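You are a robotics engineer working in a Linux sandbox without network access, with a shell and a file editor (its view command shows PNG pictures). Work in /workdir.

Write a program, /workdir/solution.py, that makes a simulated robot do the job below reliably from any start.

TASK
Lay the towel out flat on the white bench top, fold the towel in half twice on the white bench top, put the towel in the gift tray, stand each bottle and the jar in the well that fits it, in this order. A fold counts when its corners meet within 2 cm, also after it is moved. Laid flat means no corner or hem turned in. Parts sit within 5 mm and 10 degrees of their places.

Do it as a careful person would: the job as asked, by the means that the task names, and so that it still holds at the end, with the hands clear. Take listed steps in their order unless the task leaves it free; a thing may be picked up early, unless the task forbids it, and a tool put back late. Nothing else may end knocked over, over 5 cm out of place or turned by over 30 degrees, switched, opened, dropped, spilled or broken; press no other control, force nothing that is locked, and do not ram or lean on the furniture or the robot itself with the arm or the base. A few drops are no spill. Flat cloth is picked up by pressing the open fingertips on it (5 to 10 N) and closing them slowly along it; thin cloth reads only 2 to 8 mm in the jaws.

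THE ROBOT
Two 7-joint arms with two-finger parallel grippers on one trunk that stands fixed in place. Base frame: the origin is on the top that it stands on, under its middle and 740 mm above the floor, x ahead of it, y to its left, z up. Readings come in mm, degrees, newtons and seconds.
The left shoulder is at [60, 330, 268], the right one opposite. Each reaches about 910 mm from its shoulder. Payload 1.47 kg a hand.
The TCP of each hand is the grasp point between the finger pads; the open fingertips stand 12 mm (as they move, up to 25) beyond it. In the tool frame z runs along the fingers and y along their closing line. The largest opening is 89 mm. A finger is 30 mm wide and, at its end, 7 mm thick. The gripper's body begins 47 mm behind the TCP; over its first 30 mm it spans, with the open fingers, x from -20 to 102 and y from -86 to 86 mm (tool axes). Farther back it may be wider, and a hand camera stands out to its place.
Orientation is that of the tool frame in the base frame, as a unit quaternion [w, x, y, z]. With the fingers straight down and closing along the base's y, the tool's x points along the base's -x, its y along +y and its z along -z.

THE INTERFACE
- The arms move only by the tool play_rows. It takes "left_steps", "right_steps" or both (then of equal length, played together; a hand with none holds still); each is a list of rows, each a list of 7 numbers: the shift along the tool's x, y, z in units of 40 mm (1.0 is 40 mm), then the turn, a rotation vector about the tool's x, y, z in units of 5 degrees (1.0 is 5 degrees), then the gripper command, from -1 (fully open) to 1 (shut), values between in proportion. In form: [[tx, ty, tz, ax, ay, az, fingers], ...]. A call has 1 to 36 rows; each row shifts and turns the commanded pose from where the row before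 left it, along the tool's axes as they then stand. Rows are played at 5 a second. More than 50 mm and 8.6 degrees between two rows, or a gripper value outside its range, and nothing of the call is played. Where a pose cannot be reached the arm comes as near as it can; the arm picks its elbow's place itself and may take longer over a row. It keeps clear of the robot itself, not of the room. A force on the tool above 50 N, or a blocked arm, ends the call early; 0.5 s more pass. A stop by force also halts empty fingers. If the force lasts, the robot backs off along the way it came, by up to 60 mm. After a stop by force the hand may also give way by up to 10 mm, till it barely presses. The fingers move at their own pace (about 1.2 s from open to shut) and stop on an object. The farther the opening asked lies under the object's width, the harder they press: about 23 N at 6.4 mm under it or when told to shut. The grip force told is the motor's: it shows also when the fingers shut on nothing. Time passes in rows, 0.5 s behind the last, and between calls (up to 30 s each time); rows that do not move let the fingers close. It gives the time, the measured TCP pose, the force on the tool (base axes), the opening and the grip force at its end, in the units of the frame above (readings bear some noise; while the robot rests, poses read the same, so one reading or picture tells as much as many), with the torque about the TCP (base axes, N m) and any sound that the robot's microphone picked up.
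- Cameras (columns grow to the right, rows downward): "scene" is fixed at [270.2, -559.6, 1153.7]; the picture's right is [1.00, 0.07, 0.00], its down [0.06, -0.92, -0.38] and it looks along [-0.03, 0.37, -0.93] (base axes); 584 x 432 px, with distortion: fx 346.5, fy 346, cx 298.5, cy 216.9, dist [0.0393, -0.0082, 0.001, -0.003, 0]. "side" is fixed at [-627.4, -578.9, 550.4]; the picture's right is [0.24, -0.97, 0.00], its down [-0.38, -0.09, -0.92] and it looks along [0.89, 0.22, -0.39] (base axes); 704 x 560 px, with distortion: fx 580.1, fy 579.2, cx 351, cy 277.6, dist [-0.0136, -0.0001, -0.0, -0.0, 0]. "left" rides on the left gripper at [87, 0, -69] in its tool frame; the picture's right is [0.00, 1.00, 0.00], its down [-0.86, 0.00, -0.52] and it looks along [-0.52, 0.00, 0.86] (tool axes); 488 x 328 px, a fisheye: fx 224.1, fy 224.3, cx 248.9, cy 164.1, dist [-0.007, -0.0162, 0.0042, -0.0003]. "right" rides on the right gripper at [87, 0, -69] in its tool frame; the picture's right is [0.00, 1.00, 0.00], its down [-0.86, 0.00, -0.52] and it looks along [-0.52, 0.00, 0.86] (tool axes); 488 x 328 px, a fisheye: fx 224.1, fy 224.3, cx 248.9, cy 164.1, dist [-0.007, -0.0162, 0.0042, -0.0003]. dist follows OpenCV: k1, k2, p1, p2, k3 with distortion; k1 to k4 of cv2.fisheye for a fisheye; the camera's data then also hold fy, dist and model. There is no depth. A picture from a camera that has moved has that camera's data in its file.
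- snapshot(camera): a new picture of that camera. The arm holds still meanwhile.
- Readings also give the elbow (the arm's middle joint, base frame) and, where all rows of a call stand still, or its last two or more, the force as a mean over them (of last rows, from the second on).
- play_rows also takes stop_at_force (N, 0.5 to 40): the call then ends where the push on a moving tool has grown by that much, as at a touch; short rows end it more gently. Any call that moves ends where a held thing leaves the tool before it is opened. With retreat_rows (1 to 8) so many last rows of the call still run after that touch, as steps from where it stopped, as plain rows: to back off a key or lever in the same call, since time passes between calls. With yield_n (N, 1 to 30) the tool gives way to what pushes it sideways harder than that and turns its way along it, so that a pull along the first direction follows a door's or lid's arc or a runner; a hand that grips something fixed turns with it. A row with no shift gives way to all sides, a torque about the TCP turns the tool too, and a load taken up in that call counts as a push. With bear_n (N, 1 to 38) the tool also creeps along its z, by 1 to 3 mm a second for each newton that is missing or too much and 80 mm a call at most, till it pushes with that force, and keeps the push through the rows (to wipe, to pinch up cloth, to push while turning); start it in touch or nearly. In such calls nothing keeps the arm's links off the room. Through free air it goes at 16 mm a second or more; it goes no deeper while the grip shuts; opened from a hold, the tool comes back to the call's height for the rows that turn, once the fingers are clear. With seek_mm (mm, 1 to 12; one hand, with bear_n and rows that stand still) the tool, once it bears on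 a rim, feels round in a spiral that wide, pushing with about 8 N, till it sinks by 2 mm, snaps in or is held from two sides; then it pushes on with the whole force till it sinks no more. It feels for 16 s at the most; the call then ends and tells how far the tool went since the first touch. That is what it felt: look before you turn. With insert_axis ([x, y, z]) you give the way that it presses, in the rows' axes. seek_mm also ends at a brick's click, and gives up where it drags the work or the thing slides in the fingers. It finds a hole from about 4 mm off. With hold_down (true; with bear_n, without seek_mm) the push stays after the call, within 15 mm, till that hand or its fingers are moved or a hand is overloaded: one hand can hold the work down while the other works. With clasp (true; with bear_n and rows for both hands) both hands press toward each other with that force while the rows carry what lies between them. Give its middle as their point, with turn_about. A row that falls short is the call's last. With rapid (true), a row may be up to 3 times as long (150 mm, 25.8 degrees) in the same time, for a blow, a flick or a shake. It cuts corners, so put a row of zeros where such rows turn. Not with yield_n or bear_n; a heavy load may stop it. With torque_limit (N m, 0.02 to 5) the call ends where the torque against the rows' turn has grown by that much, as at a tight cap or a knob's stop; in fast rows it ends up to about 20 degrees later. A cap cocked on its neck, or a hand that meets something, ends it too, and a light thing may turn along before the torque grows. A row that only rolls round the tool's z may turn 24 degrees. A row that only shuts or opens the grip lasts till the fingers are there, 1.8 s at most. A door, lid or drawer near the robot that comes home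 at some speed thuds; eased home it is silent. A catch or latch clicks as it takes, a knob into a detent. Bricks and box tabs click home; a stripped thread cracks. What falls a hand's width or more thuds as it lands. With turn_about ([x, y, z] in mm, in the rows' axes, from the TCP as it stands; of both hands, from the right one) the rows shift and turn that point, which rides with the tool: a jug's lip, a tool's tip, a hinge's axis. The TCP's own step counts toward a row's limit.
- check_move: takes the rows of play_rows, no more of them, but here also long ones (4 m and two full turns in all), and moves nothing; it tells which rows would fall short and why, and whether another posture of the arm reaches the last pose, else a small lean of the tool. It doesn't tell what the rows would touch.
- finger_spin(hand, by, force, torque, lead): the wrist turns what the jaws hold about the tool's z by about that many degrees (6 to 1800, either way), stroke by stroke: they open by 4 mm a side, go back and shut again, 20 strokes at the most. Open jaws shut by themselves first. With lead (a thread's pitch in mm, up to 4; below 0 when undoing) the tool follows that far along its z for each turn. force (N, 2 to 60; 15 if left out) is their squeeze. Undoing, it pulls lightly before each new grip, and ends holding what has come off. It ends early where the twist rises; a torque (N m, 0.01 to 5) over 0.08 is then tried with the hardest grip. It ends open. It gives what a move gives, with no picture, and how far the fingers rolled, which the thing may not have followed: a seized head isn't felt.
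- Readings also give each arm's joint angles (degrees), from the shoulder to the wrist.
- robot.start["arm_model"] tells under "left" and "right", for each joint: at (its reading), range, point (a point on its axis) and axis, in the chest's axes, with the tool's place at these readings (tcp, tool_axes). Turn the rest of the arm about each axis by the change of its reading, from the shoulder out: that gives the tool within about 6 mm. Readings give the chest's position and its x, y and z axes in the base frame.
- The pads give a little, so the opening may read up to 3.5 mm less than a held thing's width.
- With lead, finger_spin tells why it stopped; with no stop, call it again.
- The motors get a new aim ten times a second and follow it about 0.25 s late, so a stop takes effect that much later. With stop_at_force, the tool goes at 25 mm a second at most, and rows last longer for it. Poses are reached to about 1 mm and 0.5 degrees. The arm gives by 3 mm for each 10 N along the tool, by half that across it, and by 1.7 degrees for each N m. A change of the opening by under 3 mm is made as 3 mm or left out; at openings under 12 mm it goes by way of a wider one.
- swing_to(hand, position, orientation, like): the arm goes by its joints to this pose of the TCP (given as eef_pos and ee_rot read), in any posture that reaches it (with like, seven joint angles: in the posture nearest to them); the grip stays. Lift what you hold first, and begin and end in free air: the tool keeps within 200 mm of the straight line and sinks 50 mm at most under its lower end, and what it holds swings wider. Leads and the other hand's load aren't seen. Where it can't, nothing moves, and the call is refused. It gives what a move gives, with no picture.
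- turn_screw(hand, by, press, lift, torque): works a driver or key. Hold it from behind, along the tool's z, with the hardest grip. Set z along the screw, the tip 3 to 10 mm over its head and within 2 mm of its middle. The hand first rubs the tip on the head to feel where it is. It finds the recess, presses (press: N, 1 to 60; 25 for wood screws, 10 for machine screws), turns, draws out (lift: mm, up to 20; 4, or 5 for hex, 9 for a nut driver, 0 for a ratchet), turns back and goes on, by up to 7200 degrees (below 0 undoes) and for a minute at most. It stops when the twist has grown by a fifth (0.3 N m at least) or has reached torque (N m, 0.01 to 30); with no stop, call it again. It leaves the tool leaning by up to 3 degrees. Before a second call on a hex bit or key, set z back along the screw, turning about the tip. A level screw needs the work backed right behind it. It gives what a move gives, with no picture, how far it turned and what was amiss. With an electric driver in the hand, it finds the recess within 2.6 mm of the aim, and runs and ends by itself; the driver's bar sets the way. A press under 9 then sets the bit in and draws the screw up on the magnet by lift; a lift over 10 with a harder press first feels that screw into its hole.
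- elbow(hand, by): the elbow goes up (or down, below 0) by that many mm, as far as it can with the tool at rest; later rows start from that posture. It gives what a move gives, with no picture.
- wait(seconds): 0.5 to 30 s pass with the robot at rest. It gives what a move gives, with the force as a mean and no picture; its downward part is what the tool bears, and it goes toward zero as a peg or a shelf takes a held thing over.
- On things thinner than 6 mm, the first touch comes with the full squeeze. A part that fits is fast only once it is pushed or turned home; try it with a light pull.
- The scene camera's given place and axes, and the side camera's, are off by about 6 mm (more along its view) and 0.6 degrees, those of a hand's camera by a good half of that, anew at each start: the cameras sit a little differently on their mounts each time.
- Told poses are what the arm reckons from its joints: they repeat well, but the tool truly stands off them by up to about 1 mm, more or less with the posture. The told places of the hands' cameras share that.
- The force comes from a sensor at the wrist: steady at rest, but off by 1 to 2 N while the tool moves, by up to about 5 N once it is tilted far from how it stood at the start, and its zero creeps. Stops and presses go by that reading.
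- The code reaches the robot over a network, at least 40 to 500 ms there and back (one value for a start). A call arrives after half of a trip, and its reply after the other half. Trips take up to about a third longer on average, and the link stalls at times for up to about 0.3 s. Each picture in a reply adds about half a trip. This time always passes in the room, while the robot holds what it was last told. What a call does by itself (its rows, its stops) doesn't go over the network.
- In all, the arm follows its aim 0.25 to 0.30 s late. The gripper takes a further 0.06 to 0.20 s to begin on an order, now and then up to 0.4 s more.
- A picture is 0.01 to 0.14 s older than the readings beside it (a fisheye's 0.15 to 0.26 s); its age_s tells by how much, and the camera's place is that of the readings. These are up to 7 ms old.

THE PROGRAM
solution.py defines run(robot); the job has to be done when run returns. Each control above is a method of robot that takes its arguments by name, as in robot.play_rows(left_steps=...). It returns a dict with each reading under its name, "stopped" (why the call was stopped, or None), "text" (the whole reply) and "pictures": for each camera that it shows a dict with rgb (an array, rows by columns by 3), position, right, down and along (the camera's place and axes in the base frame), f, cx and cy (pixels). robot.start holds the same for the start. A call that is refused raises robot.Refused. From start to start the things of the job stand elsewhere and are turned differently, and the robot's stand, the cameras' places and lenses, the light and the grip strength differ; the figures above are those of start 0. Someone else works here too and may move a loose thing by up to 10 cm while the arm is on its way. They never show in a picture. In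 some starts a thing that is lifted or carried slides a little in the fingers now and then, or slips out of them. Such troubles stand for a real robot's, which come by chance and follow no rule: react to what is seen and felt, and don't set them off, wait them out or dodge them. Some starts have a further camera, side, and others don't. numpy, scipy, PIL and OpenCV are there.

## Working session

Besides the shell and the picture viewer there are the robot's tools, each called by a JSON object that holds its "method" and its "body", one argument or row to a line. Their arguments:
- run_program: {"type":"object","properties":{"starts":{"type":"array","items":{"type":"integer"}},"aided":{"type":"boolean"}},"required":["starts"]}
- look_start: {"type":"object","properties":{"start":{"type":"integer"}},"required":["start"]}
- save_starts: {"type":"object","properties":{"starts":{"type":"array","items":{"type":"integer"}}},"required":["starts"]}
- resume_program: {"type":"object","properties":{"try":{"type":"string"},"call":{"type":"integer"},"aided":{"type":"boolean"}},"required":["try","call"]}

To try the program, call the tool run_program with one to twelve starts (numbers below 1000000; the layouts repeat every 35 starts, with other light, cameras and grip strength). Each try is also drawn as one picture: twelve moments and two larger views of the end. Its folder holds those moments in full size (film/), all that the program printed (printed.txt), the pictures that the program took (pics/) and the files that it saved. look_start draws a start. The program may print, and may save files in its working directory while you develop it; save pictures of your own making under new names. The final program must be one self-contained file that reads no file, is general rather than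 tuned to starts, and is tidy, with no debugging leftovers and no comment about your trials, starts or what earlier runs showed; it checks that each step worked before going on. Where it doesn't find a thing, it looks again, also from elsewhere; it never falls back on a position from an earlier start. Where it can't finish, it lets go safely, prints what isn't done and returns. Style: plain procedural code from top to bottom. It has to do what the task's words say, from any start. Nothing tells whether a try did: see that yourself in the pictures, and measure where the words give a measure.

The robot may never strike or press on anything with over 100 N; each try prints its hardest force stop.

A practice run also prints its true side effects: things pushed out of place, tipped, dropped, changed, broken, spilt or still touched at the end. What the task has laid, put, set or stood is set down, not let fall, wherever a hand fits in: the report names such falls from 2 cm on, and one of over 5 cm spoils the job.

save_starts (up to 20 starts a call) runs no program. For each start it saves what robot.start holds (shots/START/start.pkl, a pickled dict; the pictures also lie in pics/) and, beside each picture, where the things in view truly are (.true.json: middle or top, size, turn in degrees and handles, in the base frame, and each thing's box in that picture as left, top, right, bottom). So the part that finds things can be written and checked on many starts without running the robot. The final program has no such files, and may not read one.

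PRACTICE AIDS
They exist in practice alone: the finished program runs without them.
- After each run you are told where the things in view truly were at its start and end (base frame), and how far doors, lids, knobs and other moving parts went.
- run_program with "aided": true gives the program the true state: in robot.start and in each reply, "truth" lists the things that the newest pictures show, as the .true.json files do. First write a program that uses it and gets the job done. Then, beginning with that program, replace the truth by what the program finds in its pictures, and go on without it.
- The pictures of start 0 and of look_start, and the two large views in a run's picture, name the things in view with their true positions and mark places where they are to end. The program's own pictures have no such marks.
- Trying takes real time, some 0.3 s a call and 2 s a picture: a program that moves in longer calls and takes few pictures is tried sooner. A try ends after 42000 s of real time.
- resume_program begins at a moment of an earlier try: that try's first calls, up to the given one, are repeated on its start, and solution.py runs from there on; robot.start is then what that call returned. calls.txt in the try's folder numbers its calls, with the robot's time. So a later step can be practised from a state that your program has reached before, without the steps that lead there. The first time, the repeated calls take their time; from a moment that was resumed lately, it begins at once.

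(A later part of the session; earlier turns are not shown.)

```bash
cd /workdir && cat src/p0_head.py src/p1_motion.py src/p2_vision.py
```

```text
"""Lay a towel out flat, fold it twice, put it in the gift tray and stand two bottles and a jar in their wells.

Lengths are in mm and angles in degrees, in the base frame. A hand's pose is (x, y, z, yaw, pitch, roll): with pitch and
roll at zero the fingers point down and the tool's x, the side of its camera, points along yaw.
"""
import itertools

import cv2
import numpy as np
from scipy.ndimage import maximum_filter1d
from scipy.optimize import least_squares
from scipy.spatial.transform import Rotation

HANDS = ("left", "right")
OTHER = {"left": "right", "right": "left"}
SIDE = {"left": 1, "right": -1}
SHOULDER = {"left": np.array([60.0, 330.0, 268.0]), "right": np.array([60.0, -330.0, 268.0])}
CAMERA_ON_TOOL = np.array([87.0, 0.0, -69.0])
WIDEST = 88.8
# Balls (x, y, z, radius in the tool frame) that enclose the fingers, the body, the wrist and the camera.
HAND_BALLS = np.array([[0, 22, 0, 24], [0, -22, 0, 24], [0, 42, -60, 40], [0, -42, -60, 40], [0, 0, -115, 56],
                       [0, 0, -175, 52], [0, 0, -245, 62], [87, 0, -69, 33], [62, 0, -112, 25]], float)

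BENCH_SIZE = (800.0, 1280.0)
BENCH_FROM_TRAY = (-40.0, 350.0)
END_WALL = -790.0       # across the bench, from its middle to the wall at its right end
TRAY_SHAPE = (350.0, 205.0, 1.0)
TRAY_HEIGHT, TRAY_FLOOR = 26.0, 5.0
TRAY_SIDE, RIM_INSIDE = 102.5, 96.5     # across the tray, from its middle to its rim's outer and inner faces
BAY_ALONG, BAY_END = -32.0, 105.0       # along the tray, from its middle to the towel bay's middle and far end
WELLS_ALONG, WELL_PLAY = 140.0, 2.0
# Shapes are (length, width, corner radius). The skirt is the cap's height and colour its colour; shade weighs red,
# green and blue so that the body stands out; grip is the height at which the TCP takes the container.
CONTAINERS = {
    "conditioner bottle": {"body": (32, 32, 16), "cap": (24, 24, 12), "height": 88, "skirt": 16, "grip": 56,
                           "colour": "teal", "shade": (0.4, 0, -1.4)},
    "jar": {"body": (46, 46, 23), "cap": (46, 46, 23), "height": 46, "skirt": 12, "grip": 49,
            "colour": "teal", "shade": (0, 1, 0)},
    "shampoo bottle": {"body": (38, 26, 3), "cap": (36, 24, 9), "height": 102, "skirt": 18, "grip": 74,
                       "colour": "purple", "shade": (-1, 0, 0)}}
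TOWEL_LONG, TOWEL_SHORT = 440.0, 272.0
TOWEL_DIAGONAL = float(np.hypot(TOWEL_LONG, TOWEL_SHORT))

# What the program knows so far: the robot, its newest readings, the openings asked for and the places found.
known = {}


class Trouble(Exception):
    """A step that cannot be done."""


# ---------------------------------------------------------------- plane geometry

def wrap(angle):
    return (angle + 180) % 360 - 180


def unit(v):
    return v / (np.linalg.norm(v) + 1e-9)


def heading(v):
    return float(np.degrees(np.arctan2(v[1], v[0])))


def direction(angle):
    return np.array([np.cos(np.radians(angle)), np.sin(np.radians(angle))])


def to_base(frame, along, across):
    """A point given in a frame (x, y, angle), in the base frame."""
    return np.asarray(frame[:2]) + np.multiply.outer(along, direction(frame[2])) \
        + np.multiply.outer(across, direction(frame[2] + 90))


def to_frame(frame, points):
    d = np.asarray(points)[..., :2] - frame[:2]
    return d @ direction(frame[2]), d @ direction(frame[2] + 90)


# ---------------------------------------------------------------- moving the arms

def tool_axes(angles):
    yaw, pitch, roll = np.moveaxis(np.asarray(angles, float), -1, 0)
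    return Rotation.from_euler("ZYX", np.stack([yaw, -pitch, roll + 180], -1), degrees=True).as_matrix()


def bearing(hand, point):
    return heading(np.asarray(point[:2]) - SHOULDER[hand][:2])


def unwound(hand, point, yaw):
    """The value of this yaw that the wrist reaches without passing its end stop."""
    return bearing(hand, point) + wrap(yaw - bearing(hand, point))


def pose_of(hand):
    reading = known["reading"]
    w, x, y, z = reading[hand + "_ee_rot"]
    yaw, pitch, roll = Rotation.from_quat([x, y, z, w]).as_euler("ZYX", degrees=True)
    point = reading[hand + "_eef_pos"]
    by_joints = bearing(hand, point) + SIDE[hand] * reading[hand + "_joint angles"][6]
    return np.array([*point, by_joints + wrap(yaw - by_joints), -pitch, wrap(roll - 180)])


def gap_of(hand):
    return known["reading"][hand + "_finger_gap"]


def force_on(hand):
    reading = known["reading"]
    return np.array(reading.get(hand + "_mean force", reading[hand + "_contact_force"]))


def pose(point, z, yaw, pitch=0.0, roll=0.0):
    return np.array([point[0], point[1], z, yaw, pitch, roll], float)


def at_height(p, z):
    return np.array([p[0], p[1], z, *p[3:]])


def balls_at(poses):
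    poses = np.atleast_2d(poses)
    return poses[:, None, :3] + np.einsum("nij,bj->nbi", tool_axes(poses[:, 3:]), HAND_BALLS[:, :3])


def arm_balls(hand, poses):
    """The centres of the hand's balls, followed by four along the forearm with the elbow up."""
    balls = balls_at(poses)
    wrist = balls[:, 6] - SHOULDER[hand]
    outward = wrist * [1, 1, 0] / np.linalg.norm(wrist[:, :2], axis=1, keepdims=True)
    wrist = wrist - 76 * outward
    length = np.linalg.norm(wrist, axis=1, keepdims=True)
    rise = np.arcsin(wrist[:, 2:] / length) + np.arccos(np.clip((length - 34670 / length) / 595, -1, 1))
    elbow = 298 * (np.cos(rise) * outward + np.sin(rise) * [0, 0, 1])
    forearm = SHOULDER[hand] + elbow[:, None] + np.linspace(0, 1, 4)[:, None] * (wrist - elbow)[:, None]
    return np.concatenate([balls, forearm], axis=1)


def hand_clearance(left_poses, right_poses):
    radii = np.concatenate([HAND_BALLS[:, 3], np.full(4, 62.0)])
    apart = np.linalg.norm(arm_balls("left", left_poses)[:, :, None] - arm_balls("right", right_poses)[:, None], axis=-1)
    return (apart - radii[:, None] - radii).min()


def reach_margin(hand, poses):
    """How far these poses are inside the arm's reach and the wrist's range.

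    Fingers that point away from the shoulder swing the elbow aside, and there is less room for that toward the mast.
    """
    poses = np.atleast_2d(poses)
    fingers = tool_axes(poses[:, 3:])[:, :, 2]
    flange = poses[:, :3] - 246.6 * fingers - SHOULDER[hand]
    along = (flange * fingers).sum(1)
    wrist = np.hypot(along, np.linalg.norm(flange - along[:, None] * fingers, axis=1) - 76)
    outward = np.degrees(np.arctan2(flange[:, 1], flange[:, 0]))
    away, aside = ((fingers[:, :2] * direction(outward + turn).T).sum(1) for turn in (0, -90 * SIDE[hand]))
    return min((645 - wrist).min(), 3 * (wrist - 134).min(), (np.hypot(flange[:, 0], flange[:, 1]) - 140).min(),
               3 * (168 - abs(poses[:, 3] - outward)).min(), 300 * (0.35 + np.clip(aside, 0, 0.3) - away).min())


def room_margin(hand, poses):
    """How far the hand stays from the mast, the two arms' columns and the walls, and the elbow from the end wall."""
    arm, radii = arm_balls(hand, poses), HAND_BALLS[:, 3]
    balls, elbow = arm[:, :len(radii)], arm[:, len(radii)]
    margins = [np.hypot(balls[..., 0], balls[..., 1]) - 70 - radii]
    for column in HANDS:
        thickness = np.where(balls[..., 2] < 130, 65, 75 if column == hand else 115)
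        margins.append(np.linalg.norm(balls[..., :2] - SHOULDER[column][:2], axis=-1) - thickness - radii)
    if "bench" in known:
        along, across = to_frame(known["bench"], balls)
        swing = 0.4 * abs((elbow - SHOULDER[hand])[:, :2] @ direction(known["bench"][2]))
        margins += [BENCH_SIZE[0] / 2 - along - radii, across - END_WALL - radii,
                    to_frame(known["bench"], elbow)[1] - END_WALL - 55 - swing]
    return min(margin.min() for margin in margins)


def in_rows(ways, step=45.0, turn=8.0):
    """Cut each hand's list of poses into rows of limited length; the hands pass their poses together."""
    count = max(len(way) for way in ways.values())
    ways = {hand: list(way) + [way[-1]] * (count - len(way)) for hand, way in ways.items()}
    rows = {hand: [] for hand in ways}
    for k in range(1, count):
        legs = {hand: way[k] - way[k - 1] for hand, way in ways.items()}
        n = max(int(np.ceil(max(np.linalg.norm(leg[:3]) / step, np.linalg.norm(leg[3:]) / turn, 1)))
                for leg in legs.values())
        for hand, leg in legs.items():
            rows[hand] += [ways[hand][k - 1] + leg * (i + 1) / n for i in range(n)]
    return {hand: np.array(r) for hand, r in rows.items()}


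def with_start(start, ways):
    return {hand: [start[hand], *way] for hand, way in ways.items()}


def way_margin(ways):
    """The least margin along planned ways: to the limits of reach, to the room and to the other hand, parked or not."""
    rows = in_rows({hand: [way[0], *way] for hand, way in ways.items()}, 60, 15)
    margin = min(min(reach_margin(hand, r), room_margin(hand, r)) for hand, r in rows.items())
    return min(margin, hand_clearance(*(rows[hand] if hand in rows else parked(hand) for hand in HANDS)) - 15)


def as_steps(hand, poses, gaps):
    poses = np.vstack([pose_of(hand), poses])
    axes = tool_axes(poses[:, 3:])
    shifts = np.einsum("nji,nj->ni", axes[:-1], np.diff(poses[:, :3], axis=0)) / 40
    turns = Rotation.from_matrix(axes[:-1].transpose(0, 2, 1) @ axes[1:]).as_rotvec(degrees=True) / 5
    return np.column_stack([shifts, turns, np.clip(1 - 2 * np.asarray(gaps) / WIDEST, -1, 1)]).tolist()


def reachable(hand, poses):
    """Whether the robot itself finds that the hand can go through these poses from where it is."""
    rows = in_rows({hand: [pose_of(hand), *poses]}, 200, 40)[hand]
    steps = as_steps(hand, rows, np.full(len(rows), known["gap"][hand]))
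    return "every row is in reach" in known["robot"].check_move(**{hand + "_steps": steps})["text"]


def play(rows, gaps=None, **options):
    """Play up to 36 poses for each hand, with an opening for each. Returns why it stopped early, or None."""
    count = len(next(iter(rows.values())))
    left, right = (rows.get(hand, pose_of(hand)) for hand in HANDS)
    if hand_clearance(left, right) < min(5, hand_clearance(pose_of("left"), pose_of("right")) - 2):
        raise Trouble("the hands would meet")
    gaps = {hand: np.broadcast_to((gaps or {}).get(hand, known["gap"][hand]), count) for hand in rows}
    steps = {hand + "_steps": as_steps(hand, rows[hand], gaps[hand]) for hand in rows}
    known["reading"] = known["robot"].play_rows(**steps, **options)
    known["gap"].update({hand: g[-1] for hand, g in gaps.items()})
    fell_short = "out of reach" in known["reading"]["text"]
    return known["reading"]["stopped"] or ("a pose was out of reach" if fell_short else None)


def let_slip(stopped):
    return stopped is not None and "left the tool" in stopped


def move(ways, gaps=None, step=45.0, **options):
    """Move each hand in straight lines through its list of poses. Returns why it stopped early, or None."""
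    rows = in_rows({hand: [pose_of(hand), *way] for hand, way in ways.items()}, step)
    while len(next(iter(rows.values()))):
        stopped = play({hand: r[:36] for hand, r in rows.items()}, gaps, **options)
        if stopped:
            return stopped
        rows = {hand: r[36:] for hand, r in rows.items()}
    return None


def go(ways, gaps=None, step=45.0):
    """Move through free air to the end, even if the fingers feel something leave them."""
    stopped = move(ways, gaps, step)
    for _ in range(3):
        if let_slip(stopped):
            stopped = move({hand: rest_of(way, pose_of(hand)) for hand, way in ways.items()}, gaps, step)
    if stopped:
        raise Trouble("an arm was stopped: " + stopped)


def rest_of(way, now):
    """The poses of a way that still lie ahead."""
    for k in range(1, len(way)):
        a, b = way[k - 1][:3], way[k][:3]
        if np.linalg.norm(now[:3] - a) + np.linalg.norm(b - now[:3]) < np.linalg.norm(b - a) + 3:
            return way[k:]
    return way


def set_fingers(gaps, rows=3):
    play({hand: np.tile(pose_of(hand), (rows, 1)) for hand in gaps},
         {hand: np.linspace(known["gap"][hand], gap, rows + 1)[1:] for hand, gap in gaps.items()})


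def off_the_wall(p):
    """A pose, moved toward the bench's front if the hand would be too near to the wall behind it."""
    if "bench" not in known:
        return p
    excess = (to_frame(known["bench"], balls_at(p))[0] + HAND_BALLS[:, 3]).max() - BENCH_SIZE[0] / 2
    return pose(p[:2] - max(excess, 0) * direction(known["bench"][2]), *p[2:])


def way_between(hand, start, goal, height):
    """Up to a safe height, across, clear of the arm's own column and of the wall, and down to the goal."""
    if np.allclose(start, goal, atol=3):
        return [goal]
    column = SHOULDER[hand][:2]
    first, last = at_height(start, max(start[2], height)), at_height(goal, max(goal[2], height))
    middle = (first + last) / 2
    least = min(300, (np.linalg.norm(first[:2] - column) + np.linalg.norm(last[:2] - column)) / 2 + 40)
    if np.linalg.norm(middle[:2] - column) < least - 45:
        middle[:2] = column + least * direction((bearing(hand, first) + bearing(hand, last)) / 2)
    straight = [*np.linspace(first, middle, 5)[1:], *np.linspace(middle, last, 5)[1:-1]]
    bent = [off_the_wall(p) for p in straight]
    return [first, *([middle] if np.allclose(straight, bent) else bent), last, goal]


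def parked(hand):
    """A pose as far out to the hand's own side as the walls allow, or close in while these are not known."""
    if hand not in known["places"]:
        poses = [pose(SHOULDER[hand][:2] + radius * direction(turn * SIDE[hand]), 380, yaw * SIDE[hand])
                 for turn, radius, yaw in ((45, 290, 0), (20, 260, -20), (0, 215, -75), (-25, 230, -75))]
        if "bench" not in known:
            return poses[-1]
        known["places"][hand] = max(poses, key=lambda p: min(room_margin(hand, p), 15))
    return known["places"][hand]


def unwind(hand):
    """Bring an empty arm whose first and third joints have wound up against each other back to its plain posture."""
    if abs(known["reading"][hand + "_joint angles"][2]) < 30:
        return
    if pose_of(hand)[2] < 220:
        go({hand: [at_height(pose_of(hand), 230)]})
    reading, here = known["reading"], pose_of(hand)
    joints, outward = reading[hand + "_joint angles"], bearing(hand, here)
    plain = [-SIDE[hand] * outward, joints[1] * np.cos(np.radians(joints[2])), 0, joints[3], 0, joints[5],
             SIDE[hand] * (here[3] - outward)]
    try:
        known["reading"] = known["robot"].swing_to(hand=hand, position=list(reading[hand + "_eef_pos"]),
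                                                   orientation=list(reading[hand + "_ee_rot"]), like=list(map(float, plain)))
    except known["robot"].Refused:
        pass


def travel(goals, gaps=None, height=170.0):
    """Bring the hands to their goals, or else aside, over everything on the bench and clear of each other."""
    start = {hand: pose_of(hand) for hand in HANDS}
    end = {hand: goals.get(hand, parked(hand)) for hand in HANDS}
    stops = [dict(zip(HANDS, pair)) for pair in itertools.product(*((end[h], parked(h), start[h]) for h in HANDS))]
    needed = min(15, *(hand_clearance(stop["left"], stop["right"]) - 1 for stop in (start, end)))
    best = (-np.inf, None)
    for between in itertools.chain(*(itertools.permutations(stops[1:-1], n) for n in range(3))):
        route = [start, *between, end]
        legs = [{hand: way_between(hand, a[hand], b[hand], height) for hand in HANDS} for a, b in zip(route, route[1:])]
        best = max(best, (min(hand_clearance(*in_rows(with_start(a, leg)).values()) for a, leg in zip(route, legs)), legs),
                   key=lambda entry: entry[0])
        if best[0] >= needed:
            break
    for leg in best[1]:
        go(leg, gaps)
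# ---------------------------------------------------------------- pictures

def camera_axes(pic):
    return np.column_stack([pic["right"], pic["down"], pic["along"]])


def remounted(pic, offset):
    """A picture whose camera is shifted and turned by an offset, given along and about its own axes."""
    axes = camera_axes(pic)
    right, down, along = (axes @ Rotation.from_rotvec(offset[3:], degrees=True).as_matrix()).T
    return {**pic, "position": pic["position"] + axes @ offset[:3], "right": right, "down": down, "along": along}


def picture(camera):
    pic = known["robot"].snapshot(camera=camera)["pictures"][camera]
    return remounted(pic, known["mount"].get(camera, np.zeros(6)))


def project(pic, points):
    d = np.asarray(points, float) - pic["position"]
    x, y, z, k = d @ pic["right"], d @ pic["down"], d @ pic["along"], pic["dist"]
    if pic["model"] == "fisheye":
        r = np.hypot(x, y) + 1e-9
        theta = np.arctan2(r, z)
        t2 = np.minimum(theta, 1.5) ** 2
        scale = theta * (1 + t2 * (k[0] + t2 * (k[1] + t2 * (k[2] + t2 * k[3])))) / r
        u, v = x * scale, y * scale
    else:
        x, y = (np.clip(c / np.maximum(z, 1e-3), -1.4, 1.4) for c in (x, y))
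        r2 = x * x + y * y
        scale = 1 + r2 * (k[0] + r2 * (k[1] + r2 * k[4]))
        u = x * scale + 2 * k[2] * x * y + k[3] * (r2 + 2 * x * x)
        v = y * scale + k[2] * (r2 + 2 * y * y) + 2 * k[3] * x * y
    return np.stack([u * pic["f"] + pic["cx"], v * pic["fy"] + pic["cy"]], -1)


def sample(pic, image, points, z):
    """The values that an image of this camera shows at points (rows by columns by 2) of a level plane."""
    uv = project(pic, np.concatenate([points, np.full(points.shape[:-1] + (1,), z)], -1)).astype(np.float32)
    return cv2.remap(image, uv[..., 0], uv[..., 1], cv2.INTER_LINEAR)


def grid(centre, half, mm):
    ticks = np.arange(-half, half + mm / 2, mm)
    return np.stack(np.meshgrid(centre[0] + ticks, centre[1] + ticks), -1)


def unhidden(pic):
    """1 where a picture shows the room, 0 on a fisheye's dark rim and on the hand's own open fingers."""
    v, u = np.indices(pic["rgb"].shape[:2])
    seen = (u > 1) & (v > 1) & (u < u.max() - 1) & (v < v.max() - 1)
    if pic["model"] == "fisheye":
        x, y = (u - pic["cx"]) / pic["f"], (v - pic["cy"]) / pic["f"]
        seen &= (np.hypot(x, y) < 1.0) & ((y < 0.09) | ((abs(x) < 0.25) & (y < 0.48)))
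    return seen.astype(np.float32)


def balanced(pic):
    """The picture's colours, scaled so that the white bench reads 1."""
    rgb = pic["rgb"].astype(np.float32)
    pixels = rgb[unhidden(pic) > 0][::5]
    pale = pixels[np.ptp(pixels, axis=1) < 0.25 * pixels.max(1)]
    light = pale.sum(1)
    return rgb / np.median(pale[light >= np.percentile(light, 50)], axis=0)


def view_pose(hand, point, height, yaw):
    """The pose that holds the camera over a point, with that point in the middle of the picture's free part."""
    p = pose(point, height, unwound(hand, point, yaw), 15)
    p[:3] -= tool_axes(p[3:]) @ CAMERA_ON_TOOL
    return p


def look_down(point, height, yaws, hands=HANDS):
    """Take a picture from above a point, with the hand and the yaw that get there best. Returns hand and picture."""
    options = []
    for hand, yaw, back in itertools.product(hands, yaws, (0, 50, 100, 150)):
        over = point + back * unit(np.array([380.0, 0.0]) - point)
        goal = view_pose(hand, over, height, yaw)
        margin = way_margin({hand: [goal]})
        now = pose_of(hand)
        effort = np.linalg.norm(goal[:2] - now[:2]) / 5 + abs(goal[3] - now[3])
        options.append((20 * min(margin, 10) - 4 * back - effort, hand, goal))
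    _, hand, goal = max(options, key=lambda option: option[0])
    travel({hand: goal}, {hand: WIDEST})
    pic = picture(hand)
    for arm in HANDS:
        unwind(arm)
    return hand, pic
```

```bash
cd /workdir && cat src/p3_towel_vision.py src/p4_things.py
```

```text
# ---------------------------------------------------------------- seeing the towel

def resampled(contour):
    """A closed contour with one point a millimetre, running counter-clockwise."""
    if cv2.contourArea(contour.astype(np.float32), True) < 0:
        contour = contour[::-1]
    closed = np.vstack([contour, contour[:1]])
    run = np.concatenate([[0], np.cumsum(np.linalg.norm(np.diff(closed, axis=0), axis=1))])
    at = np.arange(0, run[-1], 1.0)
    return np.column_stack([np.interp(at, run, closed[:, 0]), np.interp(at, run, closed[:, 1])])


def towel_in(pic, centre, half=380, z=3.0, mm=1.0):
    """The towel's outline on a level plane, or None where the picture does not show it."""
    points = grid(centre, half, mm)
    top = sample(pic, balanced(pic), points, z)
    seen = sample(pic, unhidden(pic), points, z) > 0.99
    red, green, blue = np.moveaxis(cv2.GaussianBlur(top, (0, 0), 1.0), -1, 0)
    pink = (red + blue) / 2 - green
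    sure = (pink > 0.2 * (red + green + blue + 0.2) / 3) & (red > blue) & (blue > 0.9 * green) & seen
    count, labels, stats, _ = cv2.connectedComponentsWithStats(sure.astype(np.uint8))
    if count < 2 or stats[1:, cv2.CC_STAT_AREA].max() * mm * mm < 3000:
        return None
    sure = (labels == 1 + stats[1:, cv2.CC_STAT_AREA].argmax()).astype(np.uint8)
    inner = cv2.erode(sure, np.ones((7, 7), np.uint8)).astype(np.float32)
    weight = cv2.GaussianBlur(inner, (0, 0), 6)
    level = cv2.GaussianBlur(pink * inner, (0, 0), 6) / np.maximum(weight, 1e-4)
    mask = ((pink > level / 2) & (weight > 0.003) & seen | (inner > 0)).astype(np.uint8)
    contour = max(cv2.findContours(mask, cv2.RETR_EXTERNAL, cv2.CHAIN_APPROX_NONE)[0], key=cv2.contourArea)[:, 0]
    open_view = cv2.erode(seen.astype(np.uint8), np.ones((7, 7), np.uint8), borderValue=0)
    outline = resampled(points[0, 0] + mm * contour.astype(float))
    return {"outline": outline, "area": cv2.contourArea(outline.astype(np.float32)), "picture": pic,
            "centre": points[mask > 0].mean(0), "whole": open_view[contour[:, 1], contour[:, 0]].all()}


def fitted_line(points):
    middle = points.mean(0)
    way = np.linalg.svd(points - middle, full_matrices=False)[2][0]
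    return middle, way * np.sign(way @ (points[-1] - points[0]))


def crossing(line_a, line_b):
    (p, u), (q, v) = line_a, line_b
    return p + u * np.linalg.lstsq(np.column_stack([u, -v]), q - p, rcond=None)[0][0]


def straight_run(outline, start, sense):
    """How far the outline runs straight on from a corner, and its direction there."""
    length = 20
    for longer in range(30, min(len(outline) // 2, 520), 10):
        points = outline[(start + sense * np.arange(5, longer)) % len(outline)]
        middle, way = fitted_line(points)
        if abs((points - middle) @ [-way[1], way[0]]).max() > 1.5 + 0.015 * longer:
            break
        length = longer
    return length, fitted_line(outline[(start + sense * np.arange(5, min(length, 50))) % len(outline)]), \
        outline[(start + sense * length) % len(outline)]


def shadow_beside(pic, grey, tip, way, outward, length):
    """How much darker the bench is just outside an edge than farther off: a crease throws a shadow, a hem hardly."""
    along = tip + np.arange(8, min(length, 50), 3)[:, None] * way
    profile = np.median(sample(pic, grey, along[:, None] + np.arange(5, 24, 2)[:, None] * outward, 0.0), axis=0)
    return max(0.0, 1 - profile[:2].mean() / max(profile[3:].max(), 1e-3))


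def corners_of(towel):
    """The outline's pointed places, each with how much it looks like one of the towel's own corners (0 to 1)."""
    outline, pic = towel["outline"], towel["picture"]
    grey = balanced(pic)[..., 1].copy()
    ahead, behind = np.roll(outline, -16, 0) - outline, outline - np.roll(outline, 16, 0)
    bend = wrap(np.degrees(np.arctan2(ahead[:, 1], ahead[:, 0]) - np.arctan2(behind[:, 1], behind[:, 0])))
    peaks = (bend > 35) & (bend >= np.max([np.roll(bend, k) for k in range(-14, 15)], axis=0))
    corners = []
    for i in np.nonzero(peaks)[0]:
        runs = [straight_run(outline, i, sense) for sense in (1, -1)]
        ways = [line[1] for _, line, _ in runs]
        angle = wrap(heading(ways[1]) - heading(ways[0]))
        if not 0 < angle < 150:
            continue
        tip = crossing(runs[0][1], runs[1][1])
        blunt = np.linalg.norm(outline - tip, axis=1).min()
        if blunt > 7:
            tip = outline[i]
        shadow = max(shadow_beside(pic, grey, tip, way, direction(heading(way) - 90 * sense), run[0])
                     for way, run, sense in zip(ways, runs, (1, -1)))
        shortest = min(run[0] for run in runs)
        likeness = np.exp(-((angle - 90) / 22) ** 2 - (max(shadow - 0.1, 0) / 0.08) ** 2 - (max(blunt - 3, 0) / 4) ** 2) \
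            * min(1.0, 0.4 + shortest / 80)
        corners.append({"tip": tip, "inward": heading(ways[0] + ways[1]), "angle": angle, "shadow": shadow,
                        "likeness": likeness, "edges": [(run[0], unit(run[2] - tip)) for run in runs]})
    return corners


def long_axis(outline):
    (_, _), (width, height), angle = cv2.minAreaRect(outline.astype(np.float32))
    return angle if width > height else angle + 90


def search_towel():
    """A rough outline of the towel, from the fixed camera or else from the hands'."""
    middle = known["bench"][:2]
    towel = towel_in(picture("scene"), middle, 760, mm=2.0)
    if towel is None:
        travel({})
        towel = towel_in(picture("scene"), middle, 760, mm=2.0)
    for y in (0, 300, -300):
        if towel is None:
            towel = towel_in(look_down(np.array([350.0, y]), 520, (0,))[1], middle, 760, mm=2.0)
    if towel is None:
        raise Trouble("the towel is not to be seen")
    return towel


def look_at_towel(centre=None, axis=90.0, height=490):
    """The towel's whole outline, seen from right above it."""
    towel = None
    for _ in range(4):
        if centre is None:
            rough = search_towel()
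            centre, axis = rough["centre"], long_axis(rough["outline"])
        hand, pic = look_down(centre, height, (axis + 90, axis - 90))
        towel = towel_in(pic, centre)
        if towel is not None and towel["whole"]:
            break
        centre, axis = (None, axis) if towel is None else (towel["centre"], long_axis(towel["outline"]))
        height += 25
    if towel is None:
        raise Trouble("the towel is not to be seen")
    return {**towel, "hand": hand}


# ---------------------------------------------------------------- seeing the tray and the containers

def tint(pic, colour):
    """For each pixel, how much it has of a colour: 0 for none, about 1 for the full colour."""
    red, green, blue = np.moveaxis(balanced(pic), -1, 0)
    amount = {"wood": 6 * np.minimum(red - green, green - blue), "teal": 4.5 * (np.minimum(green, blue) - red),
              "purple": 6 * np.minimum(blue - red, 3 * (red - green))}[colour]
    return np.maximum(amount, 0) * unhidden(pic)


def contrast(plane, mm, shape, frame, band):
    """For each point of a plane, how much higher the values are just inside a shape round it than just outside."""
    offsets = grid([0, 0], mm * np.ceil((np.hypot(*shape[:2]) / 2 + np.hypot(*frame[:2]) + band) / mm), mm)
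    beyond = [abs(c) - side / 2 + shape[2] for c, side in zip(to_frame(frame, offsets), shape)]
    distance = np.hypot(*np.maximum(beyond, 0)) + np.minimum(np.maximum(*beyond), 0) - shape[2]
    inside, outside = (abs(distance - sense * band / 2) < band / 2 for sense in (-1, 1))
    return cv2.filter2D(plane, -1, inside / inside.sum() - outside / outside.sum())


def spot(plane, points, shape, angles, band):
    """Where a shape stands out most among the values at a grid of points: its contrast and its frame."""
    responses = np.array([contrast(plane, points[0, 1, 0] - points[0, 0, 0], shape, [0, 0, angle], band) for angle in angles])
    turn, *peak = np.unravel_index(responses.argmax(), responses.shape)
    return responses.max(), np.array([*points[tuple(peak)], angles[turn]])


def fit_rim(pic, image, shape, frame, top, foot, reaches):
    """Fit a shape to the rim where an image falls off outward. Returns its frame, the share that fits and its growth.

    The rim is seen at the height top, except where the shape's side faces the camera: there it is seen at foot.
    """
    ways = direction(np.arange(2.5, 360, 5)).T
    rim = resampled(np.sign(ways) * (np.array(shape[:2]) / 2 - shape[2]) + shape[2] * ways)
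    slope = np.roll(rim, -1, 0) - np.roll(rim, 1, 0)
    outward = np.degrees(np.arctan2(-slope[:, 0], slope[:, 1]))
    frame, growth = np.array(frame, float), 0.0
    for reach in reaches:
        normals, spokes = direction(outward + frame[2]).T, to_base([0, 0, frame[2]], *rim.T)
        points = frame[:2] + spokes + growth * normals
        z = np.where(((pic["position"][:2] - points) * normals).sum(1) > 0, foot, top)[:, None, None]
        ticks = np.arange(-reach - 2, reach + 2.1, 0.25)
        lines = points[:, None] + ticks[:, None] * normals[:, None]
        fall = -np.gradient(cv2.GaussianBlur(sample(pic, image, lines, z), (0, 0), 3, sigmaY=1), axis=1)[:, 8:-8]
        offsets = ticks[8:-8][fall.argmax(1)]
        usable = (fall.max(1) > 0.006) & (sample(pic, unhidden(pic), lines, z).min(1) > 0.99)
        lever = np.radians(spokes[:, 0] * normals[:, 1] - spokes[:, 1] * normals[:, 0])
        effect = np.column_stack([normals, lever, np.ones(len(rim))])
        weights = usable * 1.0
        for width in (4, 2, 1, 0.7, 0.7):
            change = np.linalg.solve((effect.T * weights) @ effect + 0.02 * np.eye(4), (effect.T * weights) @ offsets)
            weights = usable / (1 + ((offsets - effect @ change) / width) ** 2) ** 2
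        frame, growth = frame + change[:3], growth + change[3]
    return frame, (weights > 0.1).mean(), growth


def tray_in(pic, near, half):
    """The tray's frame, pointing away from the robot, as a picture shows it, or None."""
    wood, points = tint(pic, "wood"), grid(near, half, 5)
    plane = sample(pic, np.minimum(2 * wood, 1), points, TRAY_HEIGHT)
    clarity, frame = spot(plane, points, TRAY_SHAPE, range(-90, 90, 3), 20)
    if clarity < 0.4:
        return None
    if pic["model"] != "fisheye":
        return frame
    frame, share, growth = fit_rim(pic, wood, TRAY_SHAPE, frame, TRAY_HEIGHT, 0, (10, 3))
    return frame if share > 0.4 and abs(growth) < 6 else None


def tray_unmoved(pic):
    frame, share, _ = fit_rim(pic, tint(pic, "wood"), TRAY_SHAPE, known["tray"], TRAY_HEIGHT, 0, (10, 3))
    along, across = to_frame(known["tray"], frame)
    return share > 0.3 and abs(along) < 6 and abs(across) < 2.5 and abs(frame[2] - known["tray"][2]) < 1.5


def well_in(pic, name):
    """The frame of the well that fits a container, as a picture shows it, or None."""
    dark = -2 * balanced(pic)[..., 0]
    points = grid(to_base(known["tray"], WELLS_ALONG, 0), 105, 0.75)
    shape = np.add(CONTAINERS[name]["body"], [WELL_PLAY, WELL_PLAY, WELL_PLAY / 2])
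    frame = spot(sample(pic, dark, points, TRAY_HEIGHT), points, shape, [known["tray"][2] + 90], 2.0)[1]
    frame, share, growth = fit_rim(pic, dark, shape, frame, TRAY_HEIGHT, TRAY_HEIGHT, (2.5, 1.5))
    return np.array([*frame[:2], known["tray"][2] + 90]) if share > 0.7 and abs(growth) < 1.8 else None


def cap_colour(pic, name, points, z):
    """How much a picture has of a container's cap's colour at points of a level plane over the bench (0 to 1)."""
    along, across = to_frame(known["bench"], points)
    over_bench = (abs(along) < BENCH_SIZE[0] / 2 + 30) & (abs(across) < BENCH_SIZE[1] / 2 + 30)
    return sample(pic, np.minimum(2 * tint(pic, CONTAINERS[name]["colour"]), 1), points, z) * over_bench


def cap_in(pic, name, near, half, floor=0.0, rough=False):
    """The frame of a container that stands on the bench, or at the height floor, as a picture shows its cap, or None."""
    kind, points = CONTAINERS[name], grid(near, half, 2)
    top, foot = floor + kind["height"], floor + kind["height"] - kind["skirt"]
    angles = [0] if is_round(name) else range(0, 180, 15)
    clarity, frame = spot(cap_colour(pic, name, points, (top + foot) / 2), points, kind["cap"], angles, 10)
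    if clarity < 0.4 or rough:
        return frame if clarity >= 0.4 else None
    frame, share, growth = fit_rim(pic, tint(pic, kind["colour"]), kind["cap"], frame, top, foot, (6, 3, 2))
    return frame if share > 0.6 and abs(growth) < 2.5 else None


def lying_in(pic, name, near, half, floor=0.0):
    """The frame, pointing to the cap, and the width of a container that a picture shows on its side, or (None, 0)."""
    kind, mm = CONTAINERS[name], 2.0 if half < 250 else 4.0
    points, z = grid(near, half, mm), floor + kind["body"][1] / 2
    caps, bodies = cap_colour(pic, name, points, z), sample(pic, balanced(pic) @ np.float32(kind["shade"]), points, z)
    length, best = kind["height"] - kind["skirt"], (0.28, None, 0)
    for side, angle in itertools.product((0,) if is_round(name) else (0, 1), range(0, 360, 10)):
        cap = contrast(caps, mm, (kind["skirt"], kind["cap"][side], 1), [*length / 2 * direction(angle), angle], 6)
        body = contrast(bodies, mm, (length, kind["body"][side], 1), [*-kind["skirt"] / 2 * direction(angle), angle], 6)
        response = np.sqrt(np.maximum(cap, 0) * np.maximum(body, 0))
        if response.max() > best[0]:
            best = response.max(), np.array([*points.reshape(-1, 2)[response.argmax()], angle]), kind["body"][side]
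    return best[1:]


def is_round(name):
    return CONTAINERS[name]["body"][0] == CONTAINERS[name]["body"][1]


def look_at_tray():
    """Measure the tray from above, after finding it again if it is not where it was."""
    for attempt in range(4):
        pic = look_down(to_base(known["tray"], 20, 0), 340, known["tray"][2] + np.array([90, -90]), ["right"])[1]
        frame = tray_in(pic, known["tray"][:2], 330)
        if frame is not None:
            known["tray"] = frame
            return pic
        travel({})
        known["tray"] = search_tray()
    raise Trouble("the tray is not to be seen")


def search_tray():
    """The tray's rough frame, from the fixed camera or else from the right hand's."""
    frame = tray_in(picture("scene"), (400, -300), 700)
    for turn in (0, 40, -40):
        if frame is None:
            point = SHOULDER["right"][:2] + 300 * direction(turn)
            travel({"right": view_pose("right", point, 480, turn)}, height=300)
            frame = tray_in(picture("right"), point, 500)
        if frame is None:
            frame = tray_in(picture("scene"), (400, -300), 700)
    if frame is None:
        raise Trouble("the tray is not to be seen")
    return frame


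def calibrate_right_camera():
    """Find how the right camera sits on its mount: the offset with which all views put the wells at the same places.

    Returns these places.
    """
    def places(offset):
        found = []
        for pic, wells in views:
            true = remounted(pic, offset)
            rays = (wells - pic["position"]) @ camera_axes(pic) @ camera_axes(true).T
            found.append(true["position"] + rays * (TRAY_HEIGHT - true["position"][2]) / rays[:, 2:])
        return np.array(found)

    def disagreement(offset):
        spread = places(offset) - places(offset).mean(0)
        return np.concatenate([spread.ravel() / 0.3, offset / ([3.5] * 3 + [0.4] * 3)])

    for _ in range(3):
        views = []
        for along, height, turn in (0, 380, 90), (-140, 235, 90), (0, 235, 90), (0, 235, 0), (0, 235, -90), (-140, 235, -90):
            point = to_base(known["tray"], WELLS_ALONG + along, 0)
            pic = look_down(point, height, [known["tray"][2] + turn], ["right"])[1]
            wells = [well_in(pic, name) for name in CONTAINERS]
            if all(well is not None for well in wells):
                views.append((pic, np.array([[*well[:2], TRAY_HEIGHT] for well in wells])))
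        fit = least_squares(disagreement, np.zeros(6)) if len(views) > 3 else None
        if fit and abs(fit.fun).max() < 6:
            known["mount"]["right"] = fit.x
            return places(fit.x).mean(0)
        look_at_tray()
    raise Trouble("the wells are not to be seen")


def survey():
    """Find the tray, its wells and the bench on which it stands square."""
    known["tray"] = search_tray()
    known["bench"] = np.array([*to_base(known["tray"], *BENCH_FROM_TRAY), known["tray"][2]])
    look_at_tray()
    wells = calibrate_right_camera()
    look_at_tray()
    known["wells"] = {name: to_frame(known["tray"], well) for name, well in zip(CONTAINERS, wells)}
    return True
```

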